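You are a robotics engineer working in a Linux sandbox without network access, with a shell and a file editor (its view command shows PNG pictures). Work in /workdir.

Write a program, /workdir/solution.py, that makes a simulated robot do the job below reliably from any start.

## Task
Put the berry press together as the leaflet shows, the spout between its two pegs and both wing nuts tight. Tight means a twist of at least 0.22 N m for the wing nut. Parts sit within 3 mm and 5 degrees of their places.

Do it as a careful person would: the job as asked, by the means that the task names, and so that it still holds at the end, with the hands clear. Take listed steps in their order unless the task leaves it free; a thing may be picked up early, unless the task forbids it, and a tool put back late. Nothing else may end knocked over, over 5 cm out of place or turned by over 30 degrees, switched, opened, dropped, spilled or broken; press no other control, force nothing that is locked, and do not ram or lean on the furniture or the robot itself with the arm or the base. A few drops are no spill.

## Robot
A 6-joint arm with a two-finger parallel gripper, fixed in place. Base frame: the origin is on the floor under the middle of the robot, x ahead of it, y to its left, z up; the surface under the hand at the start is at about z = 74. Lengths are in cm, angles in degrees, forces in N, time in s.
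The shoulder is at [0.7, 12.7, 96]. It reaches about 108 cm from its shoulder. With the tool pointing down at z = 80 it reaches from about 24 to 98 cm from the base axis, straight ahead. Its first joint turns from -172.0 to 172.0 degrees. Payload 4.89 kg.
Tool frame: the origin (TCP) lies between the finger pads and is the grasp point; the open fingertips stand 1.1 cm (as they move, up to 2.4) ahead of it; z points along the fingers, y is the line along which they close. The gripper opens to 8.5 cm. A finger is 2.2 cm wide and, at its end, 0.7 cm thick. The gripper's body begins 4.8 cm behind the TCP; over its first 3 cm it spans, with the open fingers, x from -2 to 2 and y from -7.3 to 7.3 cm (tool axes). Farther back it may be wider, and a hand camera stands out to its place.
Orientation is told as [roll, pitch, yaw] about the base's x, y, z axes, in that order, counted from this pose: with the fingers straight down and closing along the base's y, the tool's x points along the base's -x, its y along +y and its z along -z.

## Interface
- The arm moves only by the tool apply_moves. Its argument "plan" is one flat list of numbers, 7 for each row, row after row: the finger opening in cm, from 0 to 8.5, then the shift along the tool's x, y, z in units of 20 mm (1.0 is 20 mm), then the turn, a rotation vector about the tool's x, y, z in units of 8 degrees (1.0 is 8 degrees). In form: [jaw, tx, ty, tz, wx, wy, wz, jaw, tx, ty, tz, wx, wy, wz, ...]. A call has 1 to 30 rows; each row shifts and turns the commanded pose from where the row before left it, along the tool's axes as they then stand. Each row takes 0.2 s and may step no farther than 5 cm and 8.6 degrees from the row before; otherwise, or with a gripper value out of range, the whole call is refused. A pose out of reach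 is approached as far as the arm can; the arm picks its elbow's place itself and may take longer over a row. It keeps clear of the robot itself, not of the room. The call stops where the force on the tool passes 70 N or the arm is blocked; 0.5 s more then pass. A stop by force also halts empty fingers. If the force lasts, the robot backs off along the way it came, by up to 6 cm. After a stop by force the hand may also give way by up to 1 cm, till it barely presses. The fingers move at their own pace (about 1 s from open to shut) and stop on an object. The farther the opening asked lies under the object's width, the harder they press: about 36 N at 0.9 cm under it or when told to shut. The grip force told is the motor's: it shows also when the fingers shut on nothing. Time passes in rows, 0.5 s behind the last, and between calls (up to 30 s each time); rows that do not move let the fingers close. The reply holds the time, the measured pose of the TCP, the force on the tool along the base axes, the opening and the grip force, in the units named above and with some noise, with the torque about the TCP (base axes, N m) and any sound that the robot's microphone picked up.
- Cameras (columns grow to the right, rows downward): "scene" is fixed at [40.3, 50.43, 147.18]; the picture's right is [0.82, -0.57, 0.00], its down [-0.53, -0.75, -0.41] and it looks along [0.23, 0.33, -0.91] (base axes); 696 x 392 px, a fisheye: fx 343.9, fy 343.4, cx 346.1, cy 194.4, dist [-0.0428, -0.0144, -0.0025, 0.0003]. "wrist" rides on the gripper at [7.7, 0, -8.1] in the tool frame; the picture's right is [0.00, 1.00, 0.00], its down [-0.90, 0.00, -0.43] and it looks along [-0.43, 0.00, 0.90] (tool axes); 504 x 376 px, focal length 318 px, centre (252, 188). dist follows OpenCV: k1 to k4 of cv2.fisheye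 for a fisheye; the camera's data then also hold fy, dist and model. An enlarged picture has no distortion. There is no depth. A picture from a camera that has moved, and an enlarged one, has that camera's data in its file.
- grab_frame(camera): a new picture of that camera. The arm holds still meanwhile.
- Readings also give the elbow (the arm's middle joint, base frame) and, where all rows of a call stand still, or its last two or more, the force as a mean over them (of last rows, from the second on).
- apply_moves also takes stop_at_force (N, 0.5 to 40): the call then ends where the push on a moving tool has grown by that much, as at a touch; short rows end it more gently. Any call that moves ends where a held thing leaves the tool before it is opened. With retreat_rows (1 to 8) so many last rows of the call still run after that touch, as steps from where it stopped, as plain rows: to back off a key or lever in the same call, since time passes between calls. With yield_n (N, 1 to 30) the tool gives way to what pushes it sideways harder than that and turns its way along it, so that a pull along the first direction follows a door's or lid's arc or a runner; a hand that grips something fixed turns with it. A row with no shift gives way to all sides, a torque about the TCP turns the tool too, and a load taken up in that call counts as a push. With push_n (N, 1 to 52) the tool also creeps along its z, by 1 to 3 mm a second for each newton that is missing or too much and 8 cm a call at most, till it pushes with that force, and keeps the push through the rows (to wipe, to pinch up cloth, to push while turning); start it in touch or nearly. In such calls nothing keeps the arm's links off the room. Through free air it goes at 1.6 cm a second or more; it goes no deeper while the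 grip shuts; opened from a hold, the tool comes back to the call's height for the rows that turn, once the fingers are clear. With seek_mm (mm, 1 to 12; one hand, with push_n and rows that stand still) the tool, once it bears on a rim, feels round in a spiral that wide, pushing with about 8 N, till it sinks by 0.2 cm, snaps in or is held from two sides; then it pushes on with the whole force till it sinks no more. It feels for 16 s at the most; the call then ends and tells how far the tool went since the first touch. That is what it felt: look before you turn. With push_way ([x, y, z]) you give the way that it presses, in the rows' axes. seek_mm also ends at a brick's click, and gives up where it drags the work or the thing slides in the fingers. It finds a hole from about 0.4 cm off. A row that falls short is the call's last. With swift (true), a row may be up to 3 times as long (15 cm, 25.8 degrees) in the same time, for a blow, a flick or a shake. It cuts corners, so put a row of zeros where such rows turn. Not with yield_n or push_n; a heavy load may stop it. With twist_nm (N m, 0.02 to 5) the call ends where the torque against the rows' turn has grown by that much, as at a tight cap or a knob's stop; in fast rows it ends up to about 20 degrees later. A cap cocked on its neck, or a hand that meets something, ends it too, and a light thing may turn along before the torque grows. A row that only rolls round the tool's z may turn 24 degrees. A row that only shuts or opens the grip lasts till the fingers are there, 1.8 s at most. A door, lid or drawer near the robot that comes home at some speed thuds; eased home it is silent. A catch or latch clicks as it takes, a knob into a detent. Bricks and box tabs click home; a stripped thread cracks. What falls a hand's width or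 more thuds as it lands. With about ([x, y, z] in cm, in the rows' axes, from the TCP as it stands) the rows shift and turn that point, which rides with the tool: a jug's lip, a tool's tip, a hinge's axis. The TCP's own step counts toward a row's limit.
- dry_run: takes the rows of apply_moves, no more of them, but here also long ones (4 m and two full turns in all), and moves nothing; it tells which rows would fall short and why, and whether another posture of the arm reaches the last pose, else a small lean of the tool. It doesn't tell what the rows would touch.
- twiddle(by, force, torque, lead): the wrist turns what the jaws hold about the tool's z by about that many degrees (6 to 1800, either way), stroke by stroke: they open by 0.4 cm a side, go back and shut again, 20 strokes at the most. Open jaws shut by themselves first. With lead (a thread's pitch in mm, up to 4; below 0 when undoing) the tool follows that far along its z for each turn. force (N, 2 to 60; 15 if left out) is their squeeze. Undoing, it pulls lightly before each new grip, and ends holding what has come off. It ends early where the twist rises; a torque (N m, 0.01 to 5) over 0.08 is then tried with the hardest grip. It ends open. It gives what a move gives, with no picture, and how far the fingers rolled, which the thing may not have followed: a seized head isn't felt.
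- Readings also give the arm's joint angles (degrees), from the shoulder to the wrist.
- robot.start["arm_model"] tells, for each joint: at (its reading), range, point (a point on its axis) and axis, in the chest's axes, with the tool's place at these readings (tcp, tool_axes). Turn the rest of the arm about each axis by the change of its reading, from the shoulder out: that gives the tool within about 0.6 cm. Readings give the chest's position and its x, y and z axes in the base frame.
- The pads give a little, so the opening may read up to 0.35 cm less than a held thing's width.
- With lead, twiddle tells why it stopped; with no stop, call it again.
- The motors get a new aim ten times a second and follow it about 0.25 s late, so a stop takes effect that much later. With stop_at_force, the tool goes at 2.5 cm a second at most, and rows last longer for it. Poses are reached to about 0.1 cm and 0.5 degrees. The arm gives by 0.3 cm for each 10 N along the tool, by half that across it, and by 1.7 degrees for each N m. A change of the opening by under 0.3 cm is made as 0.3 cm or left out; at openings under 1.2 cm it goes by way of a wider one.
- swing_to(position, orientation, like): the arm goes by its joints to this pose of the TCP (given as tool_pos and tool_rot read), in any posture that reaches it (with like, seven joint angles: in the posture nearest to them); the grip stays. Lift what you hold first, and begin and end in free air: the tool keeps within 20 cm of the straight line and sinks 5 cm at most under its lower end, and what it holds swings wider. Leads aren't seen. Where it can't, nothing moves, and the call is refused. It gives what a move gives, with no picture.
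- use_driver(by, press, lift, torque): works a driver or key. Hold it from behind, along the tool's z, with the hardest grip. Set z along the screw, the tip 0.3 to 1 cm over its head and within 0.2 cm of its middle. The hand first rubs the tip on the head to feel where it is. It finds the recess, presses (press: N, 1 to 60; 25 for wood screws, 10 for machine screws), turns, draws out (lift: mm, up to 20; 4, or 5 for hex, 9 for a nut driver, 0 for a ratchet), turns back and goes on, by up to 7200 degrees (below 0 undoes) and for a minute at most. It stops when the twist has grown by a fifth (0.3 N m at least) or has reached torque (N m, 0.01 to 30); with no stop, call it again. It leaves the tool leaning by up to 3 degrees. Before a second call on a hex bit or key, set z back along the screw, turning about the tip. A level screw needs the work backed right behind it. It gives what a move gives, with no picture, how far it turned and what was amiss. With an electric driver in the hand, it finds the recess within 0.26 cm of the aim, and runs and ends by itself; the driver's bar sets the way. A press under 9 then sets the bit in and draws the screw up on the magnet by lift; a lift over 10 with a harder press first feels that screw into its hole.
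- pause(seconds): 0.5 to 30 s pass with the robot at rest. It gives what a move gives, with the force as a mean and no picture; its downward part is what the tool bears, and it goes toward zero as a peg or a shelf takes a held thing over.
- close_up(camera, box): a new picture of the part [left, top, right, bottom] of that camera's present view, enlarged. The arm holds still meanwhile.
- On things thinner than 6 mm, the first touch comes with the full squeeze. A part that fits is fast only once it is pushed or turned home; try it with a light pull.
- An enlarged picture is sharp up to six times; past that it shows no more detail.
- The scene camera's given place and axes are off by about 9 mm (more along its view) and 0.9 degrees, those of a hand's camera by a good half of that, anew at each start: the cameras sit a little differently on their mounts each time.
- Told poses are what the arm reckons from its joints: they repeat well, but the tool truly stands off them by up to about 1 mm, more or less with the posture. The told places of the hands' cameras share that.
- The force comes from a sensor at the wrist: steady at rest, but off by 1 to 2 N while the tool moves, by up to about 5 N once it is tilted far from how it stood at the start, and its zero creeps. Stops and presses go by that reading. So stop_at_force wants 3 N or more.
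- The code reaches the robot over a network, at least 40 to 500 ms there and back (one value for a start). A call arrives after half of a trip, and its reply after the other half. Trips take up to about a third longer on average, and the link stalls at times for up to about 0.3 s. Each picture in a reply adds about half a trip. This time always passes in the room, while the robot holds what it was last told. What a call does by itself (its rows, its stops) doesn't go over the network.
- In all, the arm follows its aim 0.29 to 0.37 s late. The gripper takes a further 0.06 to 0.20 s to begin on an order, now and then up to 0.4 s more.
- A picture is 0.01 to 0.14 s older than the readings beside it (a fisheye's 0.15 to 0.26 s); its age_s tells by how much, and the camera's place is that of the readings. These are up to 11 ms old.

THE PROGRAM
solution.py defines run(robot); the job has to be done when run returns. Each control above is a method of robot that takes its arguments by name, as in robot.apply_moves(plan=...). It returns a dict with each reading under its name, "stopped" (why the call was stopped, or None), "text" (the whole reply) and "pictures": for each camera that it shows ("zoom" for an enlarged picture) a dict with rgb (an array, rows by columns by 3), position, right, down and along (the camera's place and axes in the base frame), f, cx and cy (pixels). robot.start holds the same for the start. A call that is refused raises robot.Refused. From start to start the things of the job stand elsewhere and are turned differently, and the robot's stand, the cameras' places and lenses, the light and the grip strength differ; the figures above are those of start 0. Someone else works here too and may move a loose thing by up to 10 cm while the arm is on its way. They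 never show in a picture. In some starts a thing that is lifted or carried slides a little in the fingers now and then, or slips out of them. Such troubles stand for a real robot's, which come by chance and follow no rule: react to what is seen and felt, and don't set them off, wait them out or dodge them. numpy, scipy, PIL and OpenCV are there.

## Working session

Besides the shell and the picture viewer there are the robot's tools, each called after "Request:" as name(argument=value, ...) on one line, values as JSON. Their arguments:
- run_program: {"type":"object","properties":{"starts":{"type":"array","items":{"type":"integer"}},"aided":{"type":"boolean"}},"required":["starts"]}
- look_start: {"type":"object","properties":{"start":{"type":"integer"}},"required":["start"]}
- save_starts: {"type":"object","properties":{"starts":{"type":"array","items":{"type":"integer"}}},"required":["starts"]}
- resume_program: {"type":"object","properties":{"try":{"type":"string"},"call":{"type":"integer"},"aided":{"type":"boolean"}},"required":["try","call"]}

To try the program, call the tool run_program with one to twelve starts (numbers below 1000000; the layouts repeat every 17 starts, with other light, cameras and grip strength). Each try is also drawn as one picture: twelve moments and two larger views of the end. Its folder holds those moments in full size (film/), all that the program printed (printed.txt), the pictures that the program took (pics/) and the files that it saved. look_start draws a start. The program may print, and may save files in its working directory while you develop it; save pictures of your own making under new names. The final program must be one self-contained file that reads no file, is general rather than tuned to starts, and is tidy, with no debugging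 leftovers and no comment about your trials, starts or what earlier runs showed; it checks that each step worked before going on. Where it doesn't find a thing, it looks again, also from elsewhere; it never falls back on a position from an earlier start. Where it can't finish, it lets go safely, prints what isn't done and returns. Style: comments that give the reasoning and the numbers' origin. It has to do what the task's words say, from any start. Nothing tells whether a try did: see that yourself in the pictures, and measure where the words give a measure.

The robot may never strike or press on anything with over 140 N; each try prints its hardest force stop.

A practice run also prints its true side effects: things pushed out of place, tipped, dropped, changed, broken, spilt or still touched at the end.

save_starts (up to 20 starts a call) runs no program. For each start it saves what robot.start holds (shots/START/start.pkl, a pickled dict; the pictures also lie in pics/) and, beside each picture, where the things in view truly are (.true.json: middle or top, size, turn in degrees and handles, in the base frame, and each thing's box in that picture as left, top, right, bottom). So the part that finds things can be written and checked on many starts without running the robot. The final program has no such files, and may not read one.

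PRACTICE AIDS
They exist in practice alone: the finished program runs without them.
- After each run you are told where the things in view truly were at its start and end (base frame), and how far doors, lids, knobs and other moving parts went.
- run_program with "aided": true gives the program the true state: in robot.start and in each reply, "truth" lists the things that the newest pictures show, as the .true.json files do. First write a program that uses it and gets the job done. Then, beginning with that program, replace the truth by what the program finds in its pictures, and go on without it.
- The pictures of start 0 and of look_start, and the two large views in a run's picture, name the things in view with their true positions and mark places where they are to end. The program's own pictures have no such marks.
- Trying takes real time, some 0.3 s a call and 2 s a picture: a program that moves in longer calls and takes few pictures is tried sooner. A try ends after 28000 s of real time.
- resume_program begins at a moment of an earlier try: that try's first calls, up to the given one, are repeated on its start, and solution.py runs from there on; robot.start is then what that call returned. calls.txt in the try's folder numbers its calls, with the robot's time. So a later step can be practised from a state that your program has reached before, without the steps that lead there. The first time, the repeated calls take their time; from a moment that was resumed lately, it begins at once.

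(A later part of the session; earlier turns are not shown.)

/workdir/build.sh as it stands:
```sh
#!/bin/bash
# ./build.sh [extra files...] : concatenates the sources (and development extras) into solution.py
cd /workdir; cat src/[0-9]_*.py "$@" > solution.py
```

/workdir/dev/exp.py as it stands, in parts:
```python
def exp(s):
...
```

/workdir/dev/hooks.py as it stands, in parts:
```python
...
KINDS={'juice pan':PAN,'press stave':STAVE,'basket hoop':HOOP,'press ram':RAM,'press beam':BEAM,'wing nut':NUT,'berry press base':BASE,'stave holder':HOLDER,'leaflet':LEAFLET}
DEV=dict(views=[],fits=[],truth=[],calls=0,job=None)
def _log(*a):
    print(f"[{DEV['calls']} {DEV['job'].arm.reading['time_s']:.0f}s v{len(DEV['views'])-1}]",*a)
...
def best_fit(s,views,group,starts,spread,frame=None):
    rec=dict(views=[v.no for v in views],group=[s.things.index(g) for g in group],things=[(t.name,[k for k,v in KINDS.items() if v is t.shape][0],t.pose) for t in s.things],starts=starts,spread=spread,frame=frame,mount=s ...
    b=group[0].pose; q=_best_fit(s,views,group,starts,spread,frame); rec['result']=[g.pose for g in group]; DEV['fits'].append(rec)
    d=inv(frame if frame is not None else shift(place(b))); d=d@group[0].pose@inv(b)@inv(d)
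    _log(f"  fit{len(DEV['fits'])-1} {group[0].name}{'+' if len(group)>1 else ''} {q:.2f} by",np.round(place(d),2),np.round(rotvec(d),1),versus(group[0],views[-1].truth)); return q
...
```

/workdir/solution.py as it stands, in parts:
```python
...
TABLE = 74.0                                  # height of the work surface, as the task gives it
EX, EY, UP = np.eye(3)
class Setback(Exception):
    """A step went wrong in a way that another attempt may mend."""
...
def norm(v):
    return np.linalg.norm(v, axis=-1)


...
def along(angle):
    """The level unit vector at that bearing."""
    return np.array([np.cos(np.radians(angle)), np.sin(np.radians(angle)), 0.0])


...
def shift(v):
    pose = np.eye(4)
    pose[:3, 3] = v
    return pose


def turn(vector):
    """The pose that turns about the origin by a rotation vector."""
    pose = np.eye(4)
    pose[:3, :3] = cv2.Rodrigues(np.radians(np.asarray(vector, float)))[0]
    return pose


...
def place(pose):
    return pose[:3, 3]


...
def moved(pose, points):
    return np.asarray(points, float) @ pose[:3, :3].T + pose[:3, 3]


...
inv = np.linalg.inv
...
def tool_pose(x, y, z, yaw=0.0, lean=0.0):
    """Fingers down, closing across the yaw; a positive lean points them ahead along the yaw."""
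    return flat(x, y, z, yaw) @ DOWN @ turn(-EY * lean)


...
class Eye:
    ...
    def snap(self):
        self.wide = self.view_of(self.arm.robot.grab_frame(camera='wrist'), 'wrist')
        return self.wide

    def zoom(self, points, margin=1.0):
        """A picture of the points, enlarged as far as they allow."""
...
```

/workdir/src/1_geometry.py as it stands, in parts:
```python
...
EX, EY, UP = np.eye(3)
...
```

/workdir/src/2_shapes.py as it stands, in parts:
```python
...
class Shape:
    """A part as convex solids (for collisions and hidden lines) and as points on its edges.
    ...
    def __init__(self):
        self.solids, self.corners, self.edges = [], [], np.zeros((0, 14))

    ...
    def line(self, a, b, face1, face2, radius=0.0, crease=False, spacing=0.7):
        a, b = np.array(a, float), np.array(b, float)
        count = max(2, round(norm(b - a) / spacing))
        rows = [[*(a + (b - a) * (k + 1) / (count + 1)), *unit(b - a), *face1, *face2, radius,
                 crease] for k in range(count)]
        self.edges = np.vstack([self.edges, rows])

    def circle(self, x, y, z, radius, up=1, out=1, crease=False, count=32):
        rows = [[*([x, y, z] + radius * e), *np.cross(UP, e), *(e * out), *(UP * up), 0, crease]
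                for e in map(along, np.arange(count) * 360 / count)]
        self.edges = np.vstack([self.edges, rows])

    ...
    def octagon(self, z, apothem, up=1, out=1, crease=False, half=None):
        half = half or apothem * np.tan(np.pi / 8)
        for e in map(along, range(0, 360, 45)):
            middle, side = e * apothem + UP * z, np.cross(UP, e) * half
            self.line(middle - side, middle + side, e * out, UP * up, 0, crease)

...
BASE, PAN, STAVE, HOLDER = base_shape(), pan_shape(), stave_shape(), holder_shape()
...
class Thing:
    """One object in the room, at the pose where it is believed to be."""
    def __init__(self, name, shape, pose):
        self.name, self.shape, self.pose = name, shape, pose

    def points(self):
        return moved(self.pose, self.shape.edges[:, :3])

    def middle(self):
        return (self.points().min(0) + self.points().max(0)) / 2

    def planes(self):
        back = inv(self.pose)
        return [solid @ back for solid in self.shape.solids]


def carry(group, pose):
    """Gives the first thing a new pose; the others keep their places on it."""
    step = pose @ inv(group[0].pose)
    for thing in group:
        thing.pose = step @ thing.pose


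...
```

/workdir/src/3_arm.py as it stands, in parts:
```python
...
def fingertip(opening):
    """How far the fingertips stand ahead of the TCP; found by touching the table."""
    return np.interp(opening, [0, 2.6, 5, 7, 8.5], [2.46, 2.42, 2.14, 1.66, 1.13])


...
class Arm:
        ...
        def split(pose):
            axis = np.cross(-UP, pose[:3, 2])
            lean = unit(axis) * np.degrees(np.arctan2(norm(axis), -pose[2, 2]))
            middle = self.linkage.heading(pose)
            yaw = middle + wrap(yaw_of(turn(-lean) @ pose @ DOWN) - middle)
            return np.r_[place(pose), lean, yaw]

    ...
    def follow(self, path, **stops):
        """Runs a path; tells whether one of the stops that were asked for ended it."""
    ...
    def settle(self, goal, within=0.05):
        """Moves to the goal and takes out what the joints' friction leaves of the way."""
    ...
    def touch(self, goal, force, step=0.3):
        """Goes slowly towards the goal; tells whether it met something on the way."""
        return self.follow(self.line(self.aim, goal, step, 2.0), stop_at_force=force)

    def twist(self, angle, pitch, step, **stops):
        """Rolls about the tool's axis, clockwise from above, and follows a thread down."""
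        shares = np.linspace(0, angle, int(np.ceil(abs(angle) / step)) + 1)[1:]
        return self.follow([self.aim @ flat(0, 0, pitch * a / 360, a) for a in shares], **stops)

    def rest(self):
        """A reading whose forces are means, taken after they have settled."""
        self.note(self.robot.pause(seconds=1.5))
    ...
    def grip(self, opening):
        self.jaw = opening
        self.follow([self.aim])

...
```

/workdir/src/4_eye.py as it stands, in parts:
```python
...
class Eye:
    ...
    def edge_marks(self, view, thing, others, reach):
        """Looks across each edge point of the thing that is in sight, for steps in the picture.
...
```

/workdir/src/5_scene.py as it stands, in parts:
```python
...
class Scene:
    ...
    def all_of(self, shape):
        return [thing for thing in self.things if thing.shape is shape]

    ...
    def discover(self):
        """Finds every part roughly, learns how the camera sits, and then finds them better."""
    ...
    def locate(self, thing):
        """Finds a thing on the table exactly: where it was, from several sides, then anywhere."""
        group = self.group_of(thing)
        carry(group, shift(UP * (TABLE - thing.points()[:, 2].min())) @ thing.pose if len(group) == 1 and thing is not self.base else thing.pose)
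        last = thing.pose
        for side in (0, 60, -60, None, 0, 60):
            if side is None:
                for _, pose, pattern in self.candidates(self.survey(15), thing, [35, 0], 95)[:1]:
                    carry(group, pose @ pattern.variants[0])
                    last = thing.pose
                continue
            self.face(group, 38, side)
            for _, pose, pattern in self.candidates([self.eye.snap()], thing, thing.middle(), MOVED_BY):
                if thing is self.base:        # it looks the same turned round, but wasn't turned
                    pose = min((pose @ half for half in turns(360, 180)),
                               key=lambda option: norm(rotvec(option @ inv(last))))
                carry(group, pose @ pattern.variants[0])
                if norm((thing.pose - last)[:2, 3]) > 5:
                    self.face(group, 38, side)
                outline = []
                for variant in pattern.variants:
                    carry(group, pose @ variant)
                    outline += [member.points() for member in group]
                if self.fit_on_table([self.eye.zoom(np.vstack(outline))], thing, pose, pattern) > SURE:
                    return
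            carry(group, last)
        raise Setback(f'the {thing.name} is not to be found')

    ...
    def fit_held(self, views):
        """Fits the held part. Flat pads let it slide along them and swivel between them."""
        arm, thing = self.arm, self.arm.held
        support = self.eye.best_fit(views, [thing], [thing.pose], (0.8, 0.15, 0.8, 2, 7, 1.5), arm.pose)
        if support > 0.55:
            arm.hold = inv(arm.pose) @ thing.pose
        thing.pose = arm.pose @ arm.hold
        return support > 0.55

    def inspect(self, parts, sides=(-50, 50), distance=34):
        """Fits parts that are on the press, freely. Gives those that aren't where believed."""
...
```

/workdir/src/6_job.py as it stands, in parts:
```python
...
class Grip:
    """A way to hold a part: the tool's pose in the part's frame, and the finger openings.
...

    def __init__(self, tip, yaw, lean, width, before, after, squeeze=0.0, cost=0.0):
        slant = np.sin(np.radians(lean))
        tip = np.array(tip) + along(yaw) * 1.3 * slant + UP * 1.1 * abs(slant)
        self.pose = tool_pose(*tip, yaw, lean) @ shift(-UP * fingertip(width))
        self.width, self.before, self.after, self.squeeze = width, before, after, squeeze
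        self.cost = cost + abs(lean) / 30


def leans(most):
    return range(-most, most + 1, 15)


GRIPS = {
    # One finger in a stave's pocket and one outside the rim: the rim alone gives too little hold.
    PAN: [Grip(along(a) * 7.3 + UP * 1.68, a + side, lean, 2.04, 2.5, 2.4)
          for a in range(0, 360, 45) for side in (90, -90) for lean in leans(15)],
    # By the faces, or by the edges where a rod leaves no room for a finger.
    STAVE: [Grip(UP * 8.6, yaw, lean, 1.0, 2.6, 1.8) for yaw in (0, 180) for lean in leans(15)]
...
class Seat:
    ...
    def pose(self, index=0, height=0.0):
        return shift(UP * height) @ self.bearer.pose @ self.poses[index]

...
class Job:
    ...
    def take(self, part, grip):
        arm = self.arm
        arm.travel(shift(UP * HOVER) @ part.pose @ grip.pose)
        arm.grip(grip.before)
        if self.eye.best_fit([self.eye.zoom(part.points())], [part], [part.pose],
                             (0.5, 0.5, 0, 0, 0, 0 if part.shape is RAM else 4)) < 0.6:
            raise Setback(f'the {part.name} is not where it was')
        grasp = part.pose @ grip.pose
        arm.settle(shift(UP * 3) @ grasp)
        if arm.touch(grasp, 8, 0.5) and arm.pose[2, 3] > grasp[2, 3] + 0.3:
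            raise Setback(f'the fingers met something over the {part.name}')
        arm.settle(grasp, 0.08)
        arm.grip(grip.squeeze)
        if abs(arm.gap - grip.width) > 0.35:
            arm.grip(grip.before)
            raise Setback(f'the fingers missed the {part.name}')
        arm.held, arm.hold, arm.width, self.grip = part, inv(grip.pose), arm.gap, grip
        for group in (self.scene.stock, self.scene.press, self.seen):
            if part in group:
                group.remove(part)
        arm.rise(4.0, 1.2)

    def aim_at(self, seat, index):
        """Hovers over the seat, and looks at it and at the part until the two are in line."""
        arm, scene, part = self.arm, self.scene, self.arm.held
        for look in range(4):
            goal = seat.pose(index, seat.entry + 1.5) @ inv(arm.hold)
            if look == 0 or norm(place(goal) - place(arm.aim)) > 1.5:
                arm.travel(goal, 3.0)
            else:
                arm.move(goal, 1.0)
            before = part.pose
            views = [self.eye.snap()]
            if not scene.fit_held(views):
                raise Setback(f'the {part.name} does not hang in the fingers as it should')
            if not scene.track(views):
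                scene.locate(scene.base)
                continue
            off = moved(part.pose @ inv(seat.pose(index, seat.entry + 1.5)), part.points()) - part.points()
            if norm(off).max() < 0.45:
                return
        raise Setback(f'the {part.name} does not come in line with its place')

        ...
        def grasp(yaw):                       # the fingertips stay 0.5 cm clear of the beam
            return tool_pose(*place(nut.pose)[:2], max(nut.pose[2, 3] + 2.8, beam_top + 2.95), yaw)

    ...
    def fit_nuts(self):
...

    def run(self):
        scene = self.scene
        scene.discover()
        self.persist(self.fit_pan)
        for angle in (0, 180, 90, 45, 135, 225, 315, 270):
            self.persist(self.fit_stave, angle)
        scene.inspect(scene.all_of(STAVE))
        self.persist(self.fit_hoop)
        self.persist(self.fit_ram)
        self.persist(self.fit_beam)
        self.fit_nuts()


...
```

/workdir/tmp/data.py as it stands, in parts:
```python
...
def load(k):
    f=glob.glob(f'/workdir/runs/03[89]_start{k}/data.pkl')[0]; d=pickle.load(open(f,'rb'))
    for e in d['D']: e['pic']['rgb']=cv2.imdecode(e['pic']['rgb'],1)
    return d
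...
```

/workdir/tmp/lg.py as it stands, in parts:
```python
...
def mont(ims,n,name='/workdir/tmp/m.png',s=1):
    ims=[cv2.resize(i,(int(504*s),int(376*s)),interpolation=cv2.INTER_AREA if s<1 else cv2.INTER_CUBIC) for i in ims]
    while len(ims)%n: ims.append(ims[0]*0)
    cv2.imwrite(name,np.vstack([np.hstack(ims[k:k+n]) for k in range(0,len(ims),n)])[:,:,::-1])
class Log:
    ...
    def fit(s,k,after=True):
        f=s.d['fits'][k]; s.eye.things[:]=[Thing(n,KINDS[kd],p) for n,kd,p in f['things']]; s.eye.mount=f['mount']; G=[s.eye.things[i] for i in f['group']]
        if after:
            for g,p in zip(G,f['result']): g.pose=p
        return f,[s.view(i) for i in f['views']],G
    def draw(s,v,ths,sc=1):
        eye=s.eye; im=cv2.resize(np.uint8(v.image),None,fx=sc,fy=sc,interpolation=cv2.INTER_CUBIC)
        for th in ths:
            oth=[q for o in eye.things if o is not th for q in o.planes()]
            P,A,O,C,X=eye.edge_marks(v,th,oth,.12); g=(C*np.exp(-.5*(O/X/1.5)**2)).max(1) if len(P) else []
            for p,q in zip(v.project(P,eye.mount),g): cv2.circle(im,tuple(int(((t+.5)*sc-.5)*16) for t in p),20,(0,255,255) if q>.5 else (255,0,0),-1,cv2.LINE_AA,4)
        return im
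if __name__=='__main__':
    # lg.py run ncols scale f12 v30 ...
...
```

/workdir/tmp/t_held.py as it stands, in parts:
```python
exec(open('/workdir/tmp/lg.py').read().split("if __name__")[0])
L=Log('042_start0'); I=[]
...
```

View /workdir/tmp/m.png

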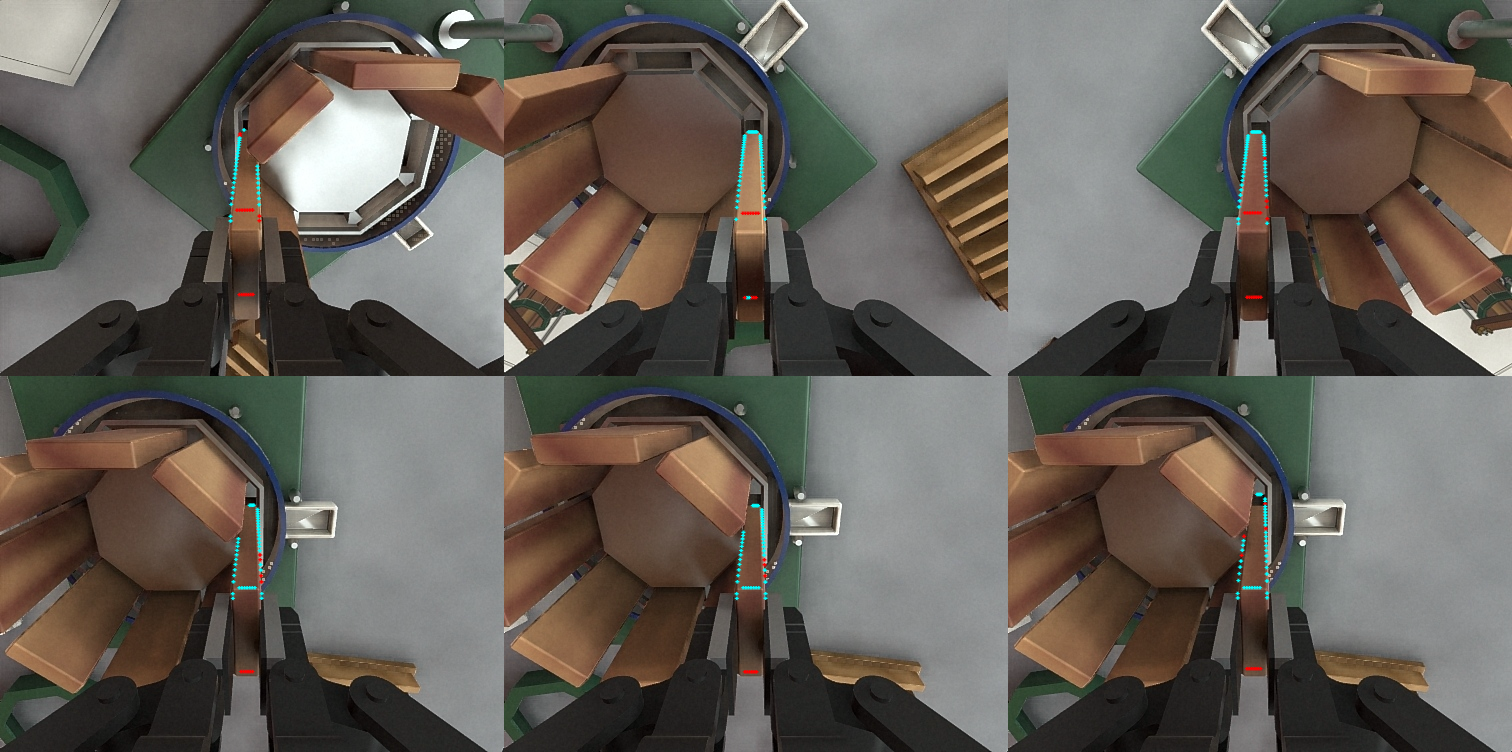

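```bash
cd /workdir && python3 - <<'E'
def sub(f,a,b):
    s=open(f).read(); assert s.count(a)==1,(f,a,s.count(a)); open(f,'w').write(s.replace(a,b))
sub('src/5_scene.py','''        support = self.eye.best_fit(views, [thing], [thing.pose], (0.8, 0.15, 0.8, 2, 7, 1.5), arm.pose)
''','''        starts = [arm.pose @ shift(UP * slid) @ arm.hold for slid in (0, 0.6, 1.2, 1.8)]
        support = self.eye.best_fit(views, [thing], starts, (0.6, 0.15, 0.5, 2, 6, 1.5), arm.pose)
''')
sub('src/5_scene.py','''        carry(group, shift(UP * (TABLE - thing.points()[:, 2].min())) @ thing.pose if len(group) == 1 and thing is not self.base else thing.pose)
''','''        carry(group, shift(UP * (TABLE - thing.corners()[:, 2].min())) @ thing.pose)
''')
sub('src/2_shapes.py','''    def middle(self):
        return (self.points().min(0) + self.points().max(0)) / 2
''','''    def corners(self):
        return moved(self.pose, np.vstack(self.shape.corners))

    def middle(self):
        return (self.corners().min(0) + self.corners().max(0)) / 2
''')
sub('src/3_arm.py','''        """Goes slowly towards the goal; tells whether it met something on the way."""
        return self.follow(self.line(self.aim, goal, step, 2.0), stop_at_force=force)
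''','''        """Goes slowly towards the goal; tells whether it met something on the way.

        The force reading can jump as the tool starts, so a stop far from the goal is tried again.
        """
        for _ in range(2):
            met = self.follow(self.line(self.aim, goal, step, 2.0), stop_at_force=force)
            if not met or norm(place(goal) - place(self.pose)) < 0.6:
                break
        return met
''')
sub('src/6_job.py','''    def __init__(self, tip, yaw, lean, width, before, after, squeeze=0.0, cost=0.0):
        slant = np.sin(np.radians(lean))
        tip = np.array(tip) + along(yaw) * 1.3 * slant + UP * 1.1 * abs(slant)
        self.pose = tool_pose(*tip, yaw, lean) @ shift(-UP * fingertip(width))
''','''    def __init__(self, tip, yaw, lean, width, before, after, squeeze=0.0, cost=0.0, cant=np.eye(4)):
        slant = np.sin(np.radians(lean))
        tip = np.array(tip) + along(yaw) * 1.3 * slant + UP * 1.1 * abs(slant)
        self.pose = shift(tip) @ cant @ tool_pose(0, 0, 0, yaw, lean) @ shift(-UP * fingertip(width))
''')
sub('src/6_job.py','''    # One finger in a stave's pocket and one outside the rim: the rim alone gives too little hold.
    PAN: [Grip(along(a) * 7.3 + UP * 1.68, a + side, lean, 2.04, 2.5, 2.4)
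          for a in range(0, 360, 45) for side in (90, -90) for lean in leans(15)],
''','''    # One finger deep in a stave's pocket and one outside: the rim alone gives too little hold.
    # The hand cants with the pan's flared wall. At the other pockets it would meet pegs or rods.
    PAN: [Grip(along(a) * 7.4 + along(a + 90) * aside + UP * 1.1, a + side, 0, 2.12, 2.5, 2.5,
               cost=abs(aside) / 4, cant=turn(along(a + 90) * 8))
          for a, aside in ((90, 0), (225, 0.5), (315, -0.5)) for side in (90, -90)],
''')
sub('src/6_job.py','''        if arm.touch(grasp, 8, 0.5) and arm.pose[2, 3] > grasp[2, 3] + 0.3:
            raise Setback(f'the fingers met something over the {part.name}')
        arm.settle(grasp, 0.08)
        arm.grip(grip.squeeze)
''','''        if not arm.touch(grasp, 7, 0.3):
            arm.settle(grasp, 0.08)
        short = arm.pose[2, 3] - grasp[2, 3]
        if short > 0.3:
            raise Setback(f'the fingers met something over the {part.name}')
        arm.grip(grip.squeeze)
''')
sub('src/6_job.py','''        arm.held, arm.hold, arm.width, self.grip = part, inv(grip.pose), arm.gap, grip
''','''        arm.held, arm.hold = part, inv(shift(UP * short) @ grasp) @ part.pose
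        arm.width, self.grip = arm.gap, grip
''')
sub('src/6_job.py','''            before = part.pose
            views = [self.eye.snap()]
            if not scene.fit_held(views):
''','''            views = [self.eye.snap()]
            close = self.eye.zoom(part.points(), 1.5)
            if not scene.fit_held([close]):
''')
sub('src/6_job.py','''    def run(self):
        scene = self.scene
        scene.discover()
        self.persist(self.fit_pan)
        for angle in (0, 180, 90, 45, 135, 225, 315, 270):
            self.persist(self.fit_stave, angle)
        scene.inspect(scene.all_of(STAVE))
        self.persist(self.fit_hoop)
        self.persist(self.fit_ram)
        self.persist(self.fit_beam)
        self.fit_nuts()
''','''    def steps(self):
        return ([(self.scene.discover,), (self.fit_pan,)]
                + [(self.fit_stave, angle) for angle in (0, 180, 90, 45, 135, 225, 315, 270)]
                + [(self.fit_hoop,), (self.fit_ram,), (self.fit_beam,), (self.fit_nuts,)])

    def run(self):
        for step in self.steps():
            self.persist(*step)
''')
s=open('dev/hooks.py').read()
s+='''
def _state(job):
    sc,arm=job.scene,job.arm; ix=lambda L:[sc.things.index(t) for t in L]
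    return dict(things=[(t.name,[k for k,v in KINDS.items() if v is t.shape][0],t.pose) for t in sc.things],press=ix(sc.press),stock=ix(sc.stock),seen=ix(job.seen),mount=job.eye.mount,aim=arm.aim,jaw=arm.jaw,calls=DEV['calls'])
_persist=Job.persist
def persist(s,step,*a):
    if (step,*a) in s.steps():
        k=s.steps().index((step,*a)); _log('==== STEP',k,step.__name__,*a)
        if s.scene.things: pickle.dump(_state(s),open(f'state{k}.pkl','wb'))
    return _persist(s,step,*a)
Job.persist=persist
def load_state(job,path):
    d=pickle.load(open(path,'rb')); sc,arm=job.scene,job.arm
    sc.things[:]=[Thing(n,KINDS[k],p) for n,k,p in d['things']]; T=sc.things
    sc.press=[T[i] for i in d['press']]; sc.stock=[T[i] for i in d['stock']]; job.seen=[T[i] for i in d['seen']]
    sc.base,sc.holder=sc.all_of(BASE)+sc.all_of(HOLDER); job.eye.mount=d['mount']; arm.aim=d['aim']; arm.jaw=d['jaw']; DEV['calls']=d['calls']; job.eye.snap()
'''
open('dev/hooks.py','w').write(s)
E
cat > res.sh <<'E'
#!/bin/bash
# ./res.sh RUN STEP [LASTSTEP] [extra.py]: builds a solution that resumes at that step; prints the call number
cd /workdir
python3 - "$@" <<'P'
import sys,pickle
run,k=sys.argv[1],int(sys.argv[2]); last=int(sys.argv[3]) if len(sys.argv)>3 else 99
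raw=open(f'runs/{run}/state{k}.pkl','rb').read(); d=pickle.loads(raw)
open('dev/resume.py','w').write(f'''
_jrun,_steps=Job.run,Job.steps
def _resumed(s):
    open('in.pkl','wb').write({raw!r}); load_state(s,'in.pkl'); _jrun(s)
def _p(s,step,*a,_f=Job.persist):
    if (step,*a) in s.steps() and not {k}<=s.steps().index((step,*a))<={last}: return
    return _f(s,step,*a)
Job.persist=_p; Job.run=_resumed
''')
print('resume',run,'call',d['calls'])
P
./build.sh dev/hooks.py $4 dev/resume.py
E
chmod +x res.sh; ./build.sh dev/hooks.py; python3 -c "import ast;ast.parse(open('solution.py').read())"
```

```text
(no output)
```

Request:
run_program(starts=[0,1], aided=true)

```text
start 0: the program ran to its end; ended at 398 s after 249 calls; force stops 0; side effects: none; picture: runs/044_start0/film.png
truly, at the start (base frame, cm): juice pan middle [73.4, 20.1, 75.4], turned -43.0 degrees; press stave middle [22.8, 50.7, 80.3], turned 36.0 degrees; press stave middle [25.8, 46.7, 80.3], turned 36.0 degrees; press stave middle [28.8, 42.7, 80.3], turned 36.0 degrees; press stave middle [31.8, 38.6, 80.3], turned 36.0 degrees; press stave middle [28.3, 54.7, 80.3], turned 36.0 degrees; press stave middle [31.3, 50.7, 80.3], turned 36.0 degrees; press stave middle [34.2, 46.7, 80.3], turned 36.0 degrees; press stave middle [37.2, 42.7, 80.3], turned 36.0 degrees; basket hoop middle [52.4, 67.5, 75.1], turned -126.0 degrees; press ram middle [42.1, 84.0, 80.0], turned 45.0 degrees; press beam middle [92.5, 17.3, 75.1], turned 43.0 degrees; wing nut middle [64.5, -2.7, 75.2], turned 135.0 degrees; wing nut middle [90.7, 5.1, 75.2], turned 18.0 degrees; berry press base middle [58.7, 39.6, 84.8], turned -45.0 degrees; stave holder middle [30.0, 46.7, 75.4], turned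 -54.0 degrees
truly, at the end (base frame, cm): juice pan middle [53.9, 24.4, 77.5], turned -65.0 degrees; press stave middle [22.8, 50.7, 80.3], turned 36.0 degrees; press stave middle [25.8, 46.7, 80.3], turned 36.0 degrees; press stave middle [28.8, 42.7, 80.3], turned 36.0 degrees; press stave middle [31.8, 38.6, 80.3], turned 36.0 degrees; press stave middle [28.3, 54.7, 80.3], turned 36.0 degrees; press stave middle [31.3, 50.7, 80.3], turned 36.0 degrees; press stave middle [34.2, 46.7, 80.3], turned 36.0 degrees; press stave middle [37.2, 42.7, 80.3], turned 36.0 degrees; basket hoop middle [52.4, 67.5, 75.1], turned -126.0 degrees; press ram middle [42.1, 84.0, 80.0], turned 45.0 degrees; press beam middle [92.5, 17.3, 75.1], turned 43.0 degrees; wing nut middle [64.5, -2.7, 75.2], turned 135.0 degrees; wing nut middle [90.7, 5.1, 75.2], turned 18.0 degrees; berry press base middle [58.7, 39.6, 84.8], turned -45.0 degrees; leaflet middle [84.8, 52.8, 87.3], turned -40.0 degrees
 0.  -44.3] err(-0.00,0.05,0.02 w-1.3 t0.0/0)
[56 90s v17]   fit1 stave holder+ 0.83 by [0.04 0.27 0.  ] [0.  0.  2.4] 
[56 90s v17]   fit2 hoop 0.89 by [0.44 0.13 0.  ] [0.  0.  9.5] err(0.09,0.08,0.05 w0.5 t0.0/0)
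[56 90s v17]   fit3 ram 0.79 by [0.18 0.05 0.  ] [ 0.  0. -0.] err(0.08,0.05,0.00 w-0.0 t0.0/0)
[56 90s v17]   fit4 beam 0.92 by [-0.08 -0.28  0.  ] [0.  0.  0.7] err(0.09,-0.02,0.00 w-0.3 t0.0/0)
[56 90s v17]   fit5 wing nut 0.71 by [ 0.6 -0.   0. ] [  0.    0.  175.1] err(0.05,-0.00,0.02 w1.1 t0.0/0)
[56 90s v17]   fit6 wing nut 0.75 by [0.26 0.22 0.  ] [  0.   0. 158.] err(0.01,-0.03,0.02 w-1.0 t0.0/0)
[56 90s v17]   fit7 leaflet 0.84 by [0.16 0.6  0.  ] [ 0.   0.  -3.8] 
[56 90s v17] ==== STEP 1 fit_pan
[56 90s v17] locate pan
[61 106s v19]   fit8 pan 0.90 by [-0.03  0.06  0.  ] [  0.    0.  -27.8] err(0.03,0.01,0.02 w0.2 t0.0/0)
[61 106s v19] choose pan
[61 106s v19]   grip w2.12 cost 0.1 at [66.9 20.6 77.5] roll -85 seat 0
[61 106s v19] take pan
[65 114s v20]   fit9 pan 0.93 by [-0.01 -0.    0.  ] [ 0.   0.  -0.1] err(0.02,0.01,0.02 w0.1 t0.0/0)
[73 128s v20] put 0
[73 128s v20] aim_at 0
[75 128s v20]    > stopped in row 20: the held thing left the tool; the commanded pose is now the measured one [46.14, 32.53, 82.9] [0.1, -0.3, -0.1] 0.0 0.0
Setback: the pan slipped out of the fingers.
[75 134s v20] recover
[77 134s v20] AROUND [('pan', 53.9, 24.4, 77.5, -65.0, 17)]
[77 134s v20] locate pan
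Setback: the pan is not to be found.
[133 223s v37] recover
[135 223s v37] AROUND [('pan', 53.9, 24.4, 77.5, -65.0, 17)]
[135 223s v37] locate pan
Setback: the pan is not to be found.
[190 310s v54] recover
[192 310s v54] AROUND [('pan', 53.9, 24.4, 77.5, -65.0, 17)]
[192 310s v54] locate pan
Setback: the pan is not to be found.
CRASH ersist
    return step(*arguments)
  File "solution.py", line 1318, in fit_pan
    self.mount(pan, seat)
    ~~~~~~~~~~^^^^^^^^^^^
  File "solution.py", line 1300, in mount
    self.find(part)
    ~~~~~~~~~^^^^^^
  File "solution.py", line 1296, in find
    self.scene.locate(subject)
    ~~~~~~~~~~~~~~~~~^^^^^^^^^
  File "solution.py", line 1493, in g
    _log(name,*[getattr(x,'name',x) for x in a if isinstance(x,(Thing,int,float))]); r=f(s,*a,**k)
                                                                                       ~^^^^^^^^^^
  File "solution.py", line 1091, in locate
    raise Setback(f'the {thing.name} is not to be found')
<run_path>.Setback: the pan is not to be found

[247 397s v71] TRUE 
cpu 19s

start 1: the program ran to its end; ended at 201 s after 140 calls; force stops 0; side effects: none; picture: runs/044_start1/film.png
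truly, at the start (base frame, cm): juice pan middle [56.1, -51.0, 75.4], turned -91.0 degrees; press stave middle [54.8, 9.1, 80.3], turned -31.0 degrees; press stave middle [52.3, 4.8, 80.3], turned -31.0 degrees; press stave middle [49.7, 0.5, 80.3], turned -31.0 degrees; press stave middle [47.2, -3.8, 80.3], turned -31.0 degrees; press stave middle [60.7, 5.7, 80.3], turned -31.0 degrees; press stave middle [58.1, 1.4, 80.3], turned -31.0 degrees; press stave middle [55.6, -2.9, 80.3], turned -31.0 degrees; press stave middle [53.0, -7.2, 80.3], turned -31.0 degrees; basket hoop middle [82.9, -2.0, 75.1], turned -20.0 degrees; press ram middle [83.8, 15.7, 80.0], turned 17.0 degrees; press beam middle [60.8, -63.8, 75.1], turned 2.0 degrees; wing nut middle [52.1, -75.9, 75.2], turned 32.0 degrees; stave holder middle [53.9, 1.0, 75.4], turned -121.0 degrees
truly, at the end (base frame, cm): juice pan middle [41.0, -20.6, 75.4], turned -171.0 degrees; press stave middle [54.8, 9.1, 80.3], turned -31.0 degrees; press stave middle [52.3, 4.8, 80.3], turned -31.0 degrees; press stave middle [60.7, 5.7, 80.3], turned -31.0 degrees; press stave middle [58.1, 1.4, 80.3], turned -31.0 degrees; press stave middle [55.6, -2.9, 80.3], turned -31.0 degrees; basket hoop middle [82.9, -2.0, 75.1], turned -20.0 degrees; press ram middle [83.8, 15.7, 80.0], turned 17.0 degrees; press beam middle [60.8, -63.8, 75.1], turned 2.0 degrees; wing nut middle [52.1, -75.9, 75.2], turned 32.0 degrees; berry press base middle [59.5, -28.5, 84.8], turned -90.0 degrees; leaflet middle [95.4, -38.6, 87.3], turned -86.0 degrees; stave holder middle [53.9, 1.0, 75.4], turned -121.0 degrees
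0.03,-0.04,0.05 w0.5 t0.0/0)
[57 82s v17]   fit3 ram 0.72 by [ 0.22 -1.09  0.  ] [ 0.  0. -0.] err(0.07,0.01,0.00 w0.0 t0.0/0)
[57 82s v17]   fit4 beam 0.82 by [-0.77 -0.75  0.  ] [ 0.  0. -1.] err(0.05,-0.04,0.00 w-0.0 t0.0/0)
[57 82s v17]   fit5 wing nut 0.38 by [-0.35 -0.36  0.  ] [0.  0.  6.4] err(0.95,0.49,0.02 w-49.6 t0.0/0)
[57 82s v17]   fit6 wing nut 0.63 by [-0.73 -0.76  0.  ] [ 0.   0.  -4.4] err(-6.78,4.29,0.02 w83.6 t0.0/0)
[57 82s v17]   fit7 leaflet 0.79 by [ 0.78 -0.92  0.  ] [ 0.   0.  -2.3] 
[57 82s v17] ==== STEP 1 fit_pan
[57 82s v17] locate pan
[62 97s v19]   fit8 pan 0.82 by [-0.07  0.16  0.  ] [  0.    0.  -75.7] err(-0.01,0.00,0.02 w0.3 t0.0/0)
[62 97s v19] choose pan
[62 97s v19]   grip w2.12 cost 0.1 at [ 52.1 -45.8  77.5] roll -102 seat 0
[62 97s v19] take pan
[66 105s v20]   fit9 pan 0.84 by [ 0.02 -0.04  0.  ] [ 0.   0.  -0.3] err(0.01,-0.02,0.02 w-0.0 t0.0/0)
[73 116s v20] put 0
[73 116s v20] aim_at 0
[78 124s v22]   fit10 pan 0.69 by [0.1  0.01 0.81] [-0.1 -4.1  0.2] err(0.29,-0.15,-0.82 w0.4 t4.1/0)
[78 124s v22]   fit11 base 0.57 by [-0.    0.02 -0.  ] [0. 0. 0.] err(-0.04,-0.04,-0.00 w0.1 t0.0/0)
[81 126s v24]   fit12 pan 0.69 by [ 0.04  0.01 -0.08] [ 0.1 -0.6  0. ] err(0.28,-0.18,-0.80 w0.4 t0.5/4)
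[81 126s v24]   fit13 base 0.46 by [ 0.06  0.02 -0.  ] [ 0.   0.  -0.1] err(0.02,-0.02,-0.01 w-0.0 t0.0/0)
[81 126s v24] locate base
[93 145s v27]    > heard: thud [44.23, -18.49, 117.89] [0.4, -0.2, 0.3] 0.0 8.52
[133 192s v41]   fit14 base 0.74 by [-0.14  0.26  0.  ] [ 0.  0. -2.] err(-0.08,-0.06,0.00 w180.0 t0.0/0)
[138 201s v43]   fit15 pan 0.08 by [-0.13 -0.01  1.77] [ 0.1 -1.1  0. ] err(20.06,-7.74,3.95 w-98.6 t1.1/0)
Setback: the pan does not hang in the fingers as it should.
[138 201s v43] recover
CRASH Robot(robot))
         ~~~~^^^^^^^^^^^^^^^
  File "solution.py", line 1435, in run
    Job(robot).run()
    ~~~~~~~~~~~~~~^^
  File "solution.py", line 1431, in run
    self.persist(*step)
    ~~~~~~~~~~~~^^^^^^^
  File "solution.py", line 1527, in persist
    return _persist(s,step,*a)
  File "solution.py", line 1407, in persist
    self.recover()
    ~~~~~~~~~~~~^^
  File "solution.py", line 1493, in g
    _log(name,*[getattr(x,'name',x) for x in a if isinstance(x,(Thing,int,float))]); r=f(s,*a,**k)
                                                                                       ~^^^^^^^^^^
  File "solution.py", line 1399, in recover
    raise RuntimeError('park')
RuntimeError: park

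[138 201s v43] TRUE 
cpu 19s
```

View /workdir/runs/044_start0/film.png

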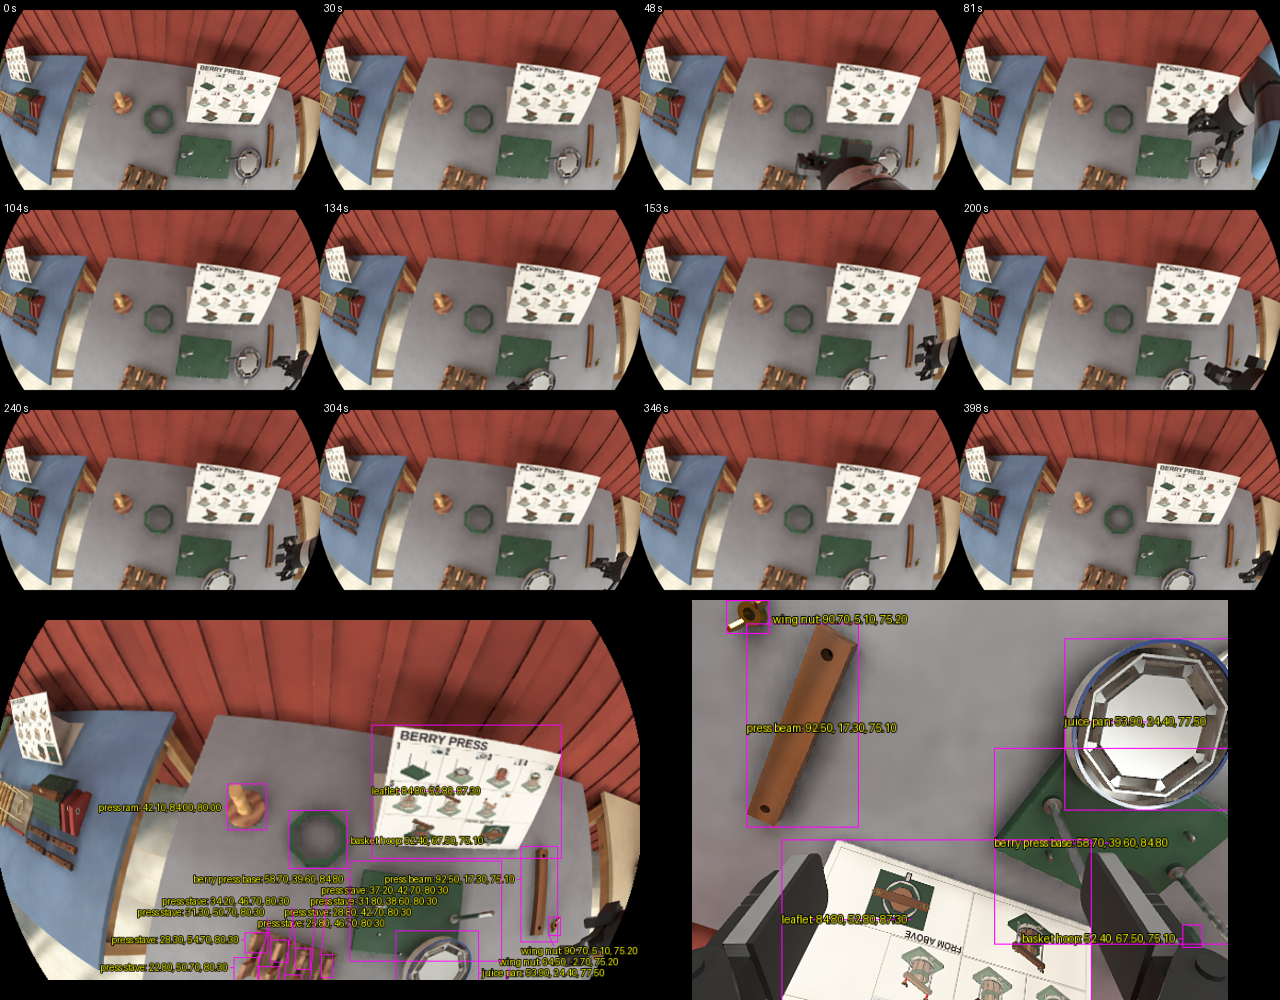

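```bash
cd /workdir && sed -n 66,78p runs/044_start0/calls.txt; python3 tmp/lg.py 044_start1 2 1.4 f10 f11 f12 f13
```

```text
66 116.7 s apply_moves
67 117.9 s apply_moves
68 119.0 s apply_moves
69 120.2 s apply_moves
70 123.2 s apply_moves
71 124.3 s apply_moves
72 125.9 s apply_moves
73 128.3 s apply_moves
74 128.9 s dry_run
75 133.5 s apply_moves
76 133.8 s grab_frame
77 134.2 s grab_frame
78 134.7 s dry_run
```

View /workdir/tmp/m.png

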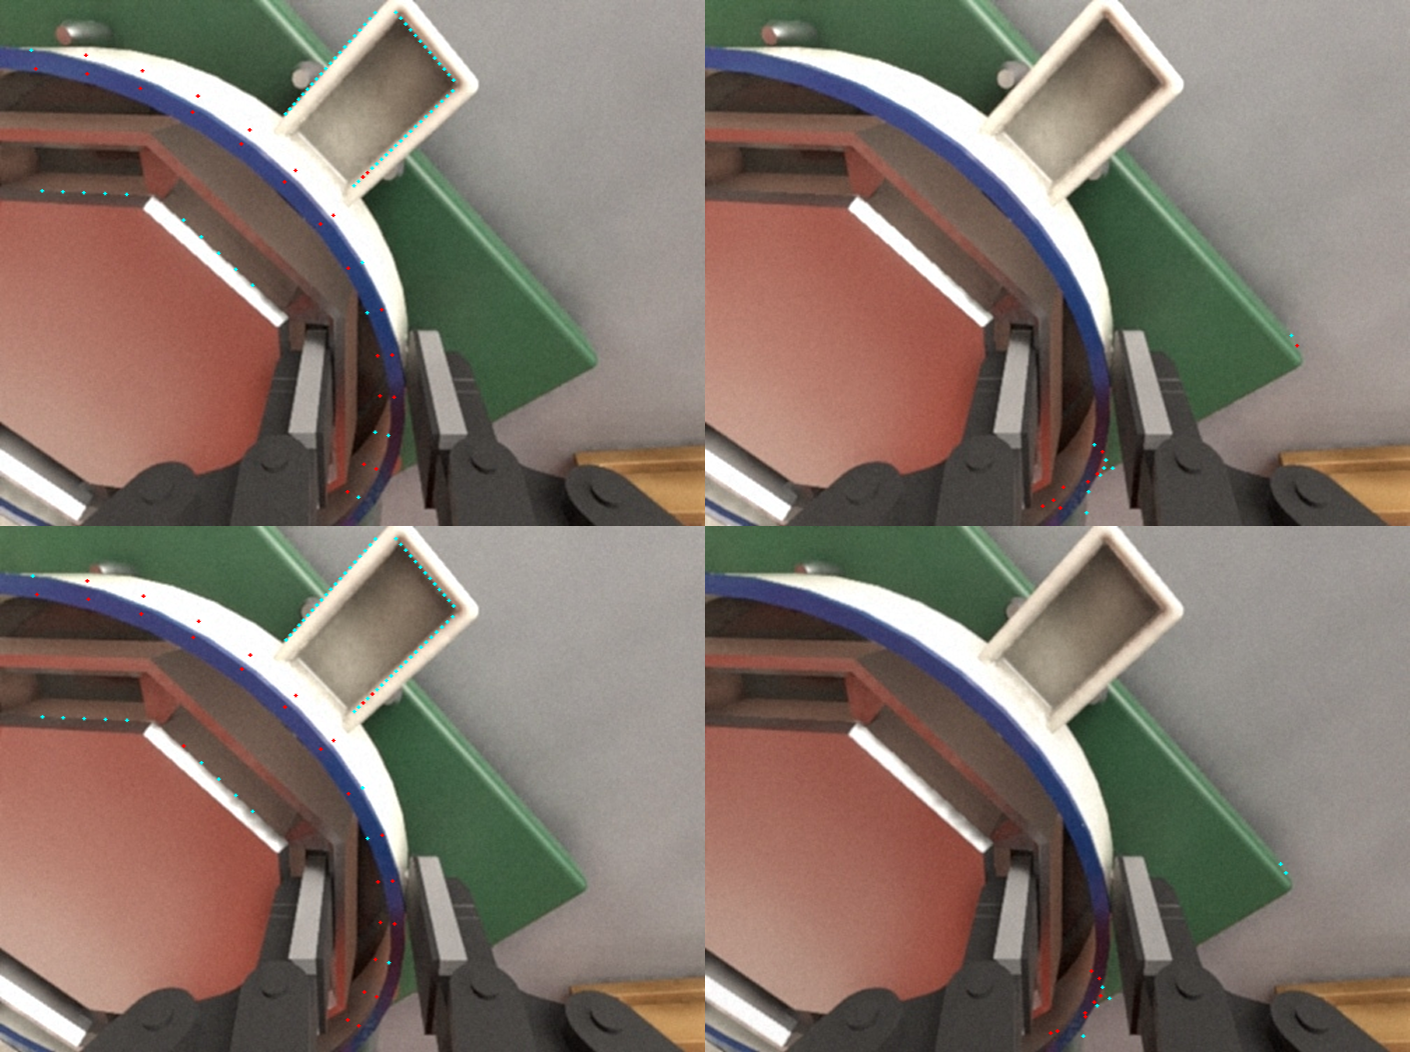

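```bash
cd /workdir && cat > tmp/t_dim.py <<'E'
exec(open('/workdir/tmp/lg.py').read().split("if __name__")[0])
def probe(L,k,make,tag,w=.3):
    f,V,G=L.fit(k); sh=Shape(); sh.solids=G[0].shape.solids; make(sh); th=Thing('x',sh,G[0].pose); out=[]
    for v in V:
        P,A,O,C,X=L.eye.edge_marks(v,th,[q for o in L.eye.things if o is not G[0] for q in o.planes()],w)
        if len(P):
            g=np.arange(-w,w,.02); h=(C[...,None]*np.exp(-.5*((O[...,None]-g)/.03)**2)).max(1).mean(0); pk=[i for i in range(1,len(g)-1) if h[i]>h[i-1] and h[i]>=h[i+1] and h[i]>.3]
            out.append((len(P),[(round(g[i],2),round(h[i],2)) for i in pk]))
    print(tag,str(out).replace('np.float64',''))
for run in ('044_start0','044_start1'):
    L=Log(run)
    for k in (8,9):
        probe(L,k,lambda s:s.line([.95,-11.6,1.35],[.95,-8.6,1.35],-EX,UP,crease=True,spacing=.2),'in+')
        probe(L,k,lambda s:s.line([-.95,-11.6,1.35],[-.95,-8.6,1.35],EX,UP,crease=True,spacing=.2),'in-')
        probe(L,k,lambda s:s.line([-.9,-11.65,1.35],[.9,-11.65,1.35],EY,UP,crease=True,spacing=.2),'end')
        probe(L,k,lambda s:s.octagon(2.62,6.44,out=-1,crease=True),'oct in')
        probe(L,k,lambda s:s.circle(0,0,0,8.0,up=-1,count=60),'foot',.6)
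L=Log('044_start1'); f,V,G=L.fit(9); mont([L.draw(V[0],G,2)],1,s=2)
E
python3 tmp/t_dim.py
```

```text
in+ [(15, [((-0.22), (0.96)), ((0.06), (0.71)), ((0.22), (0.44))])]
in- [(15, [((-0.26), (0.79)), ((0.02), (0.76))])]
end [(9, [((-0.26), (0.99)), ((-0.02), (0.72)), ((0.06), (0.52)), ((0.18), (0.5))])]
oct in [(64, [((-0.26), (0.8)), ((-0.02), (0.84))])]
foot []
in+ [(15, [((-0.24), (0.99)), ((0.04), (0.58)), ((0.14), (0.95))])]
in- [(15, [((-0.24), (0.99)), ((0.04), (0.95)), ((0.16), (0.54))])]
end [(9, [((-0.26), (0.99)), ((0.04), (0.98)), ((0.16), (0.4))])]
oct in [(45, [((-0.26), (0.57)), ((0.0), (0.49)), ((0.2), (0.31))])]
foot []
in+ [(15, [((-0.22), (0.95)), ((0.06), (0.83))])]
in- [(15, [((-0.28), (0.85)), ((0.02), (0.91))])]
end [(9, [((0.02), (0.88))])]
oct in [(64, [((-0.02), (0.63))])]
foot []
in+ [(15, [((-0.26), (0.99)), ((0.08), (0.93))])]
in- [(15, [((-0.26), (0.98)), ((0.08), (0.96)), ((0.24), (0.46))])]
end [(9, [((-0.04), (0.72)), ((0.04), (0.82)), ((0.2), (0.36))])]
oct in [(47, [((-0.26), (0.43)), ((0.02), (0.55))])]
foot []
```

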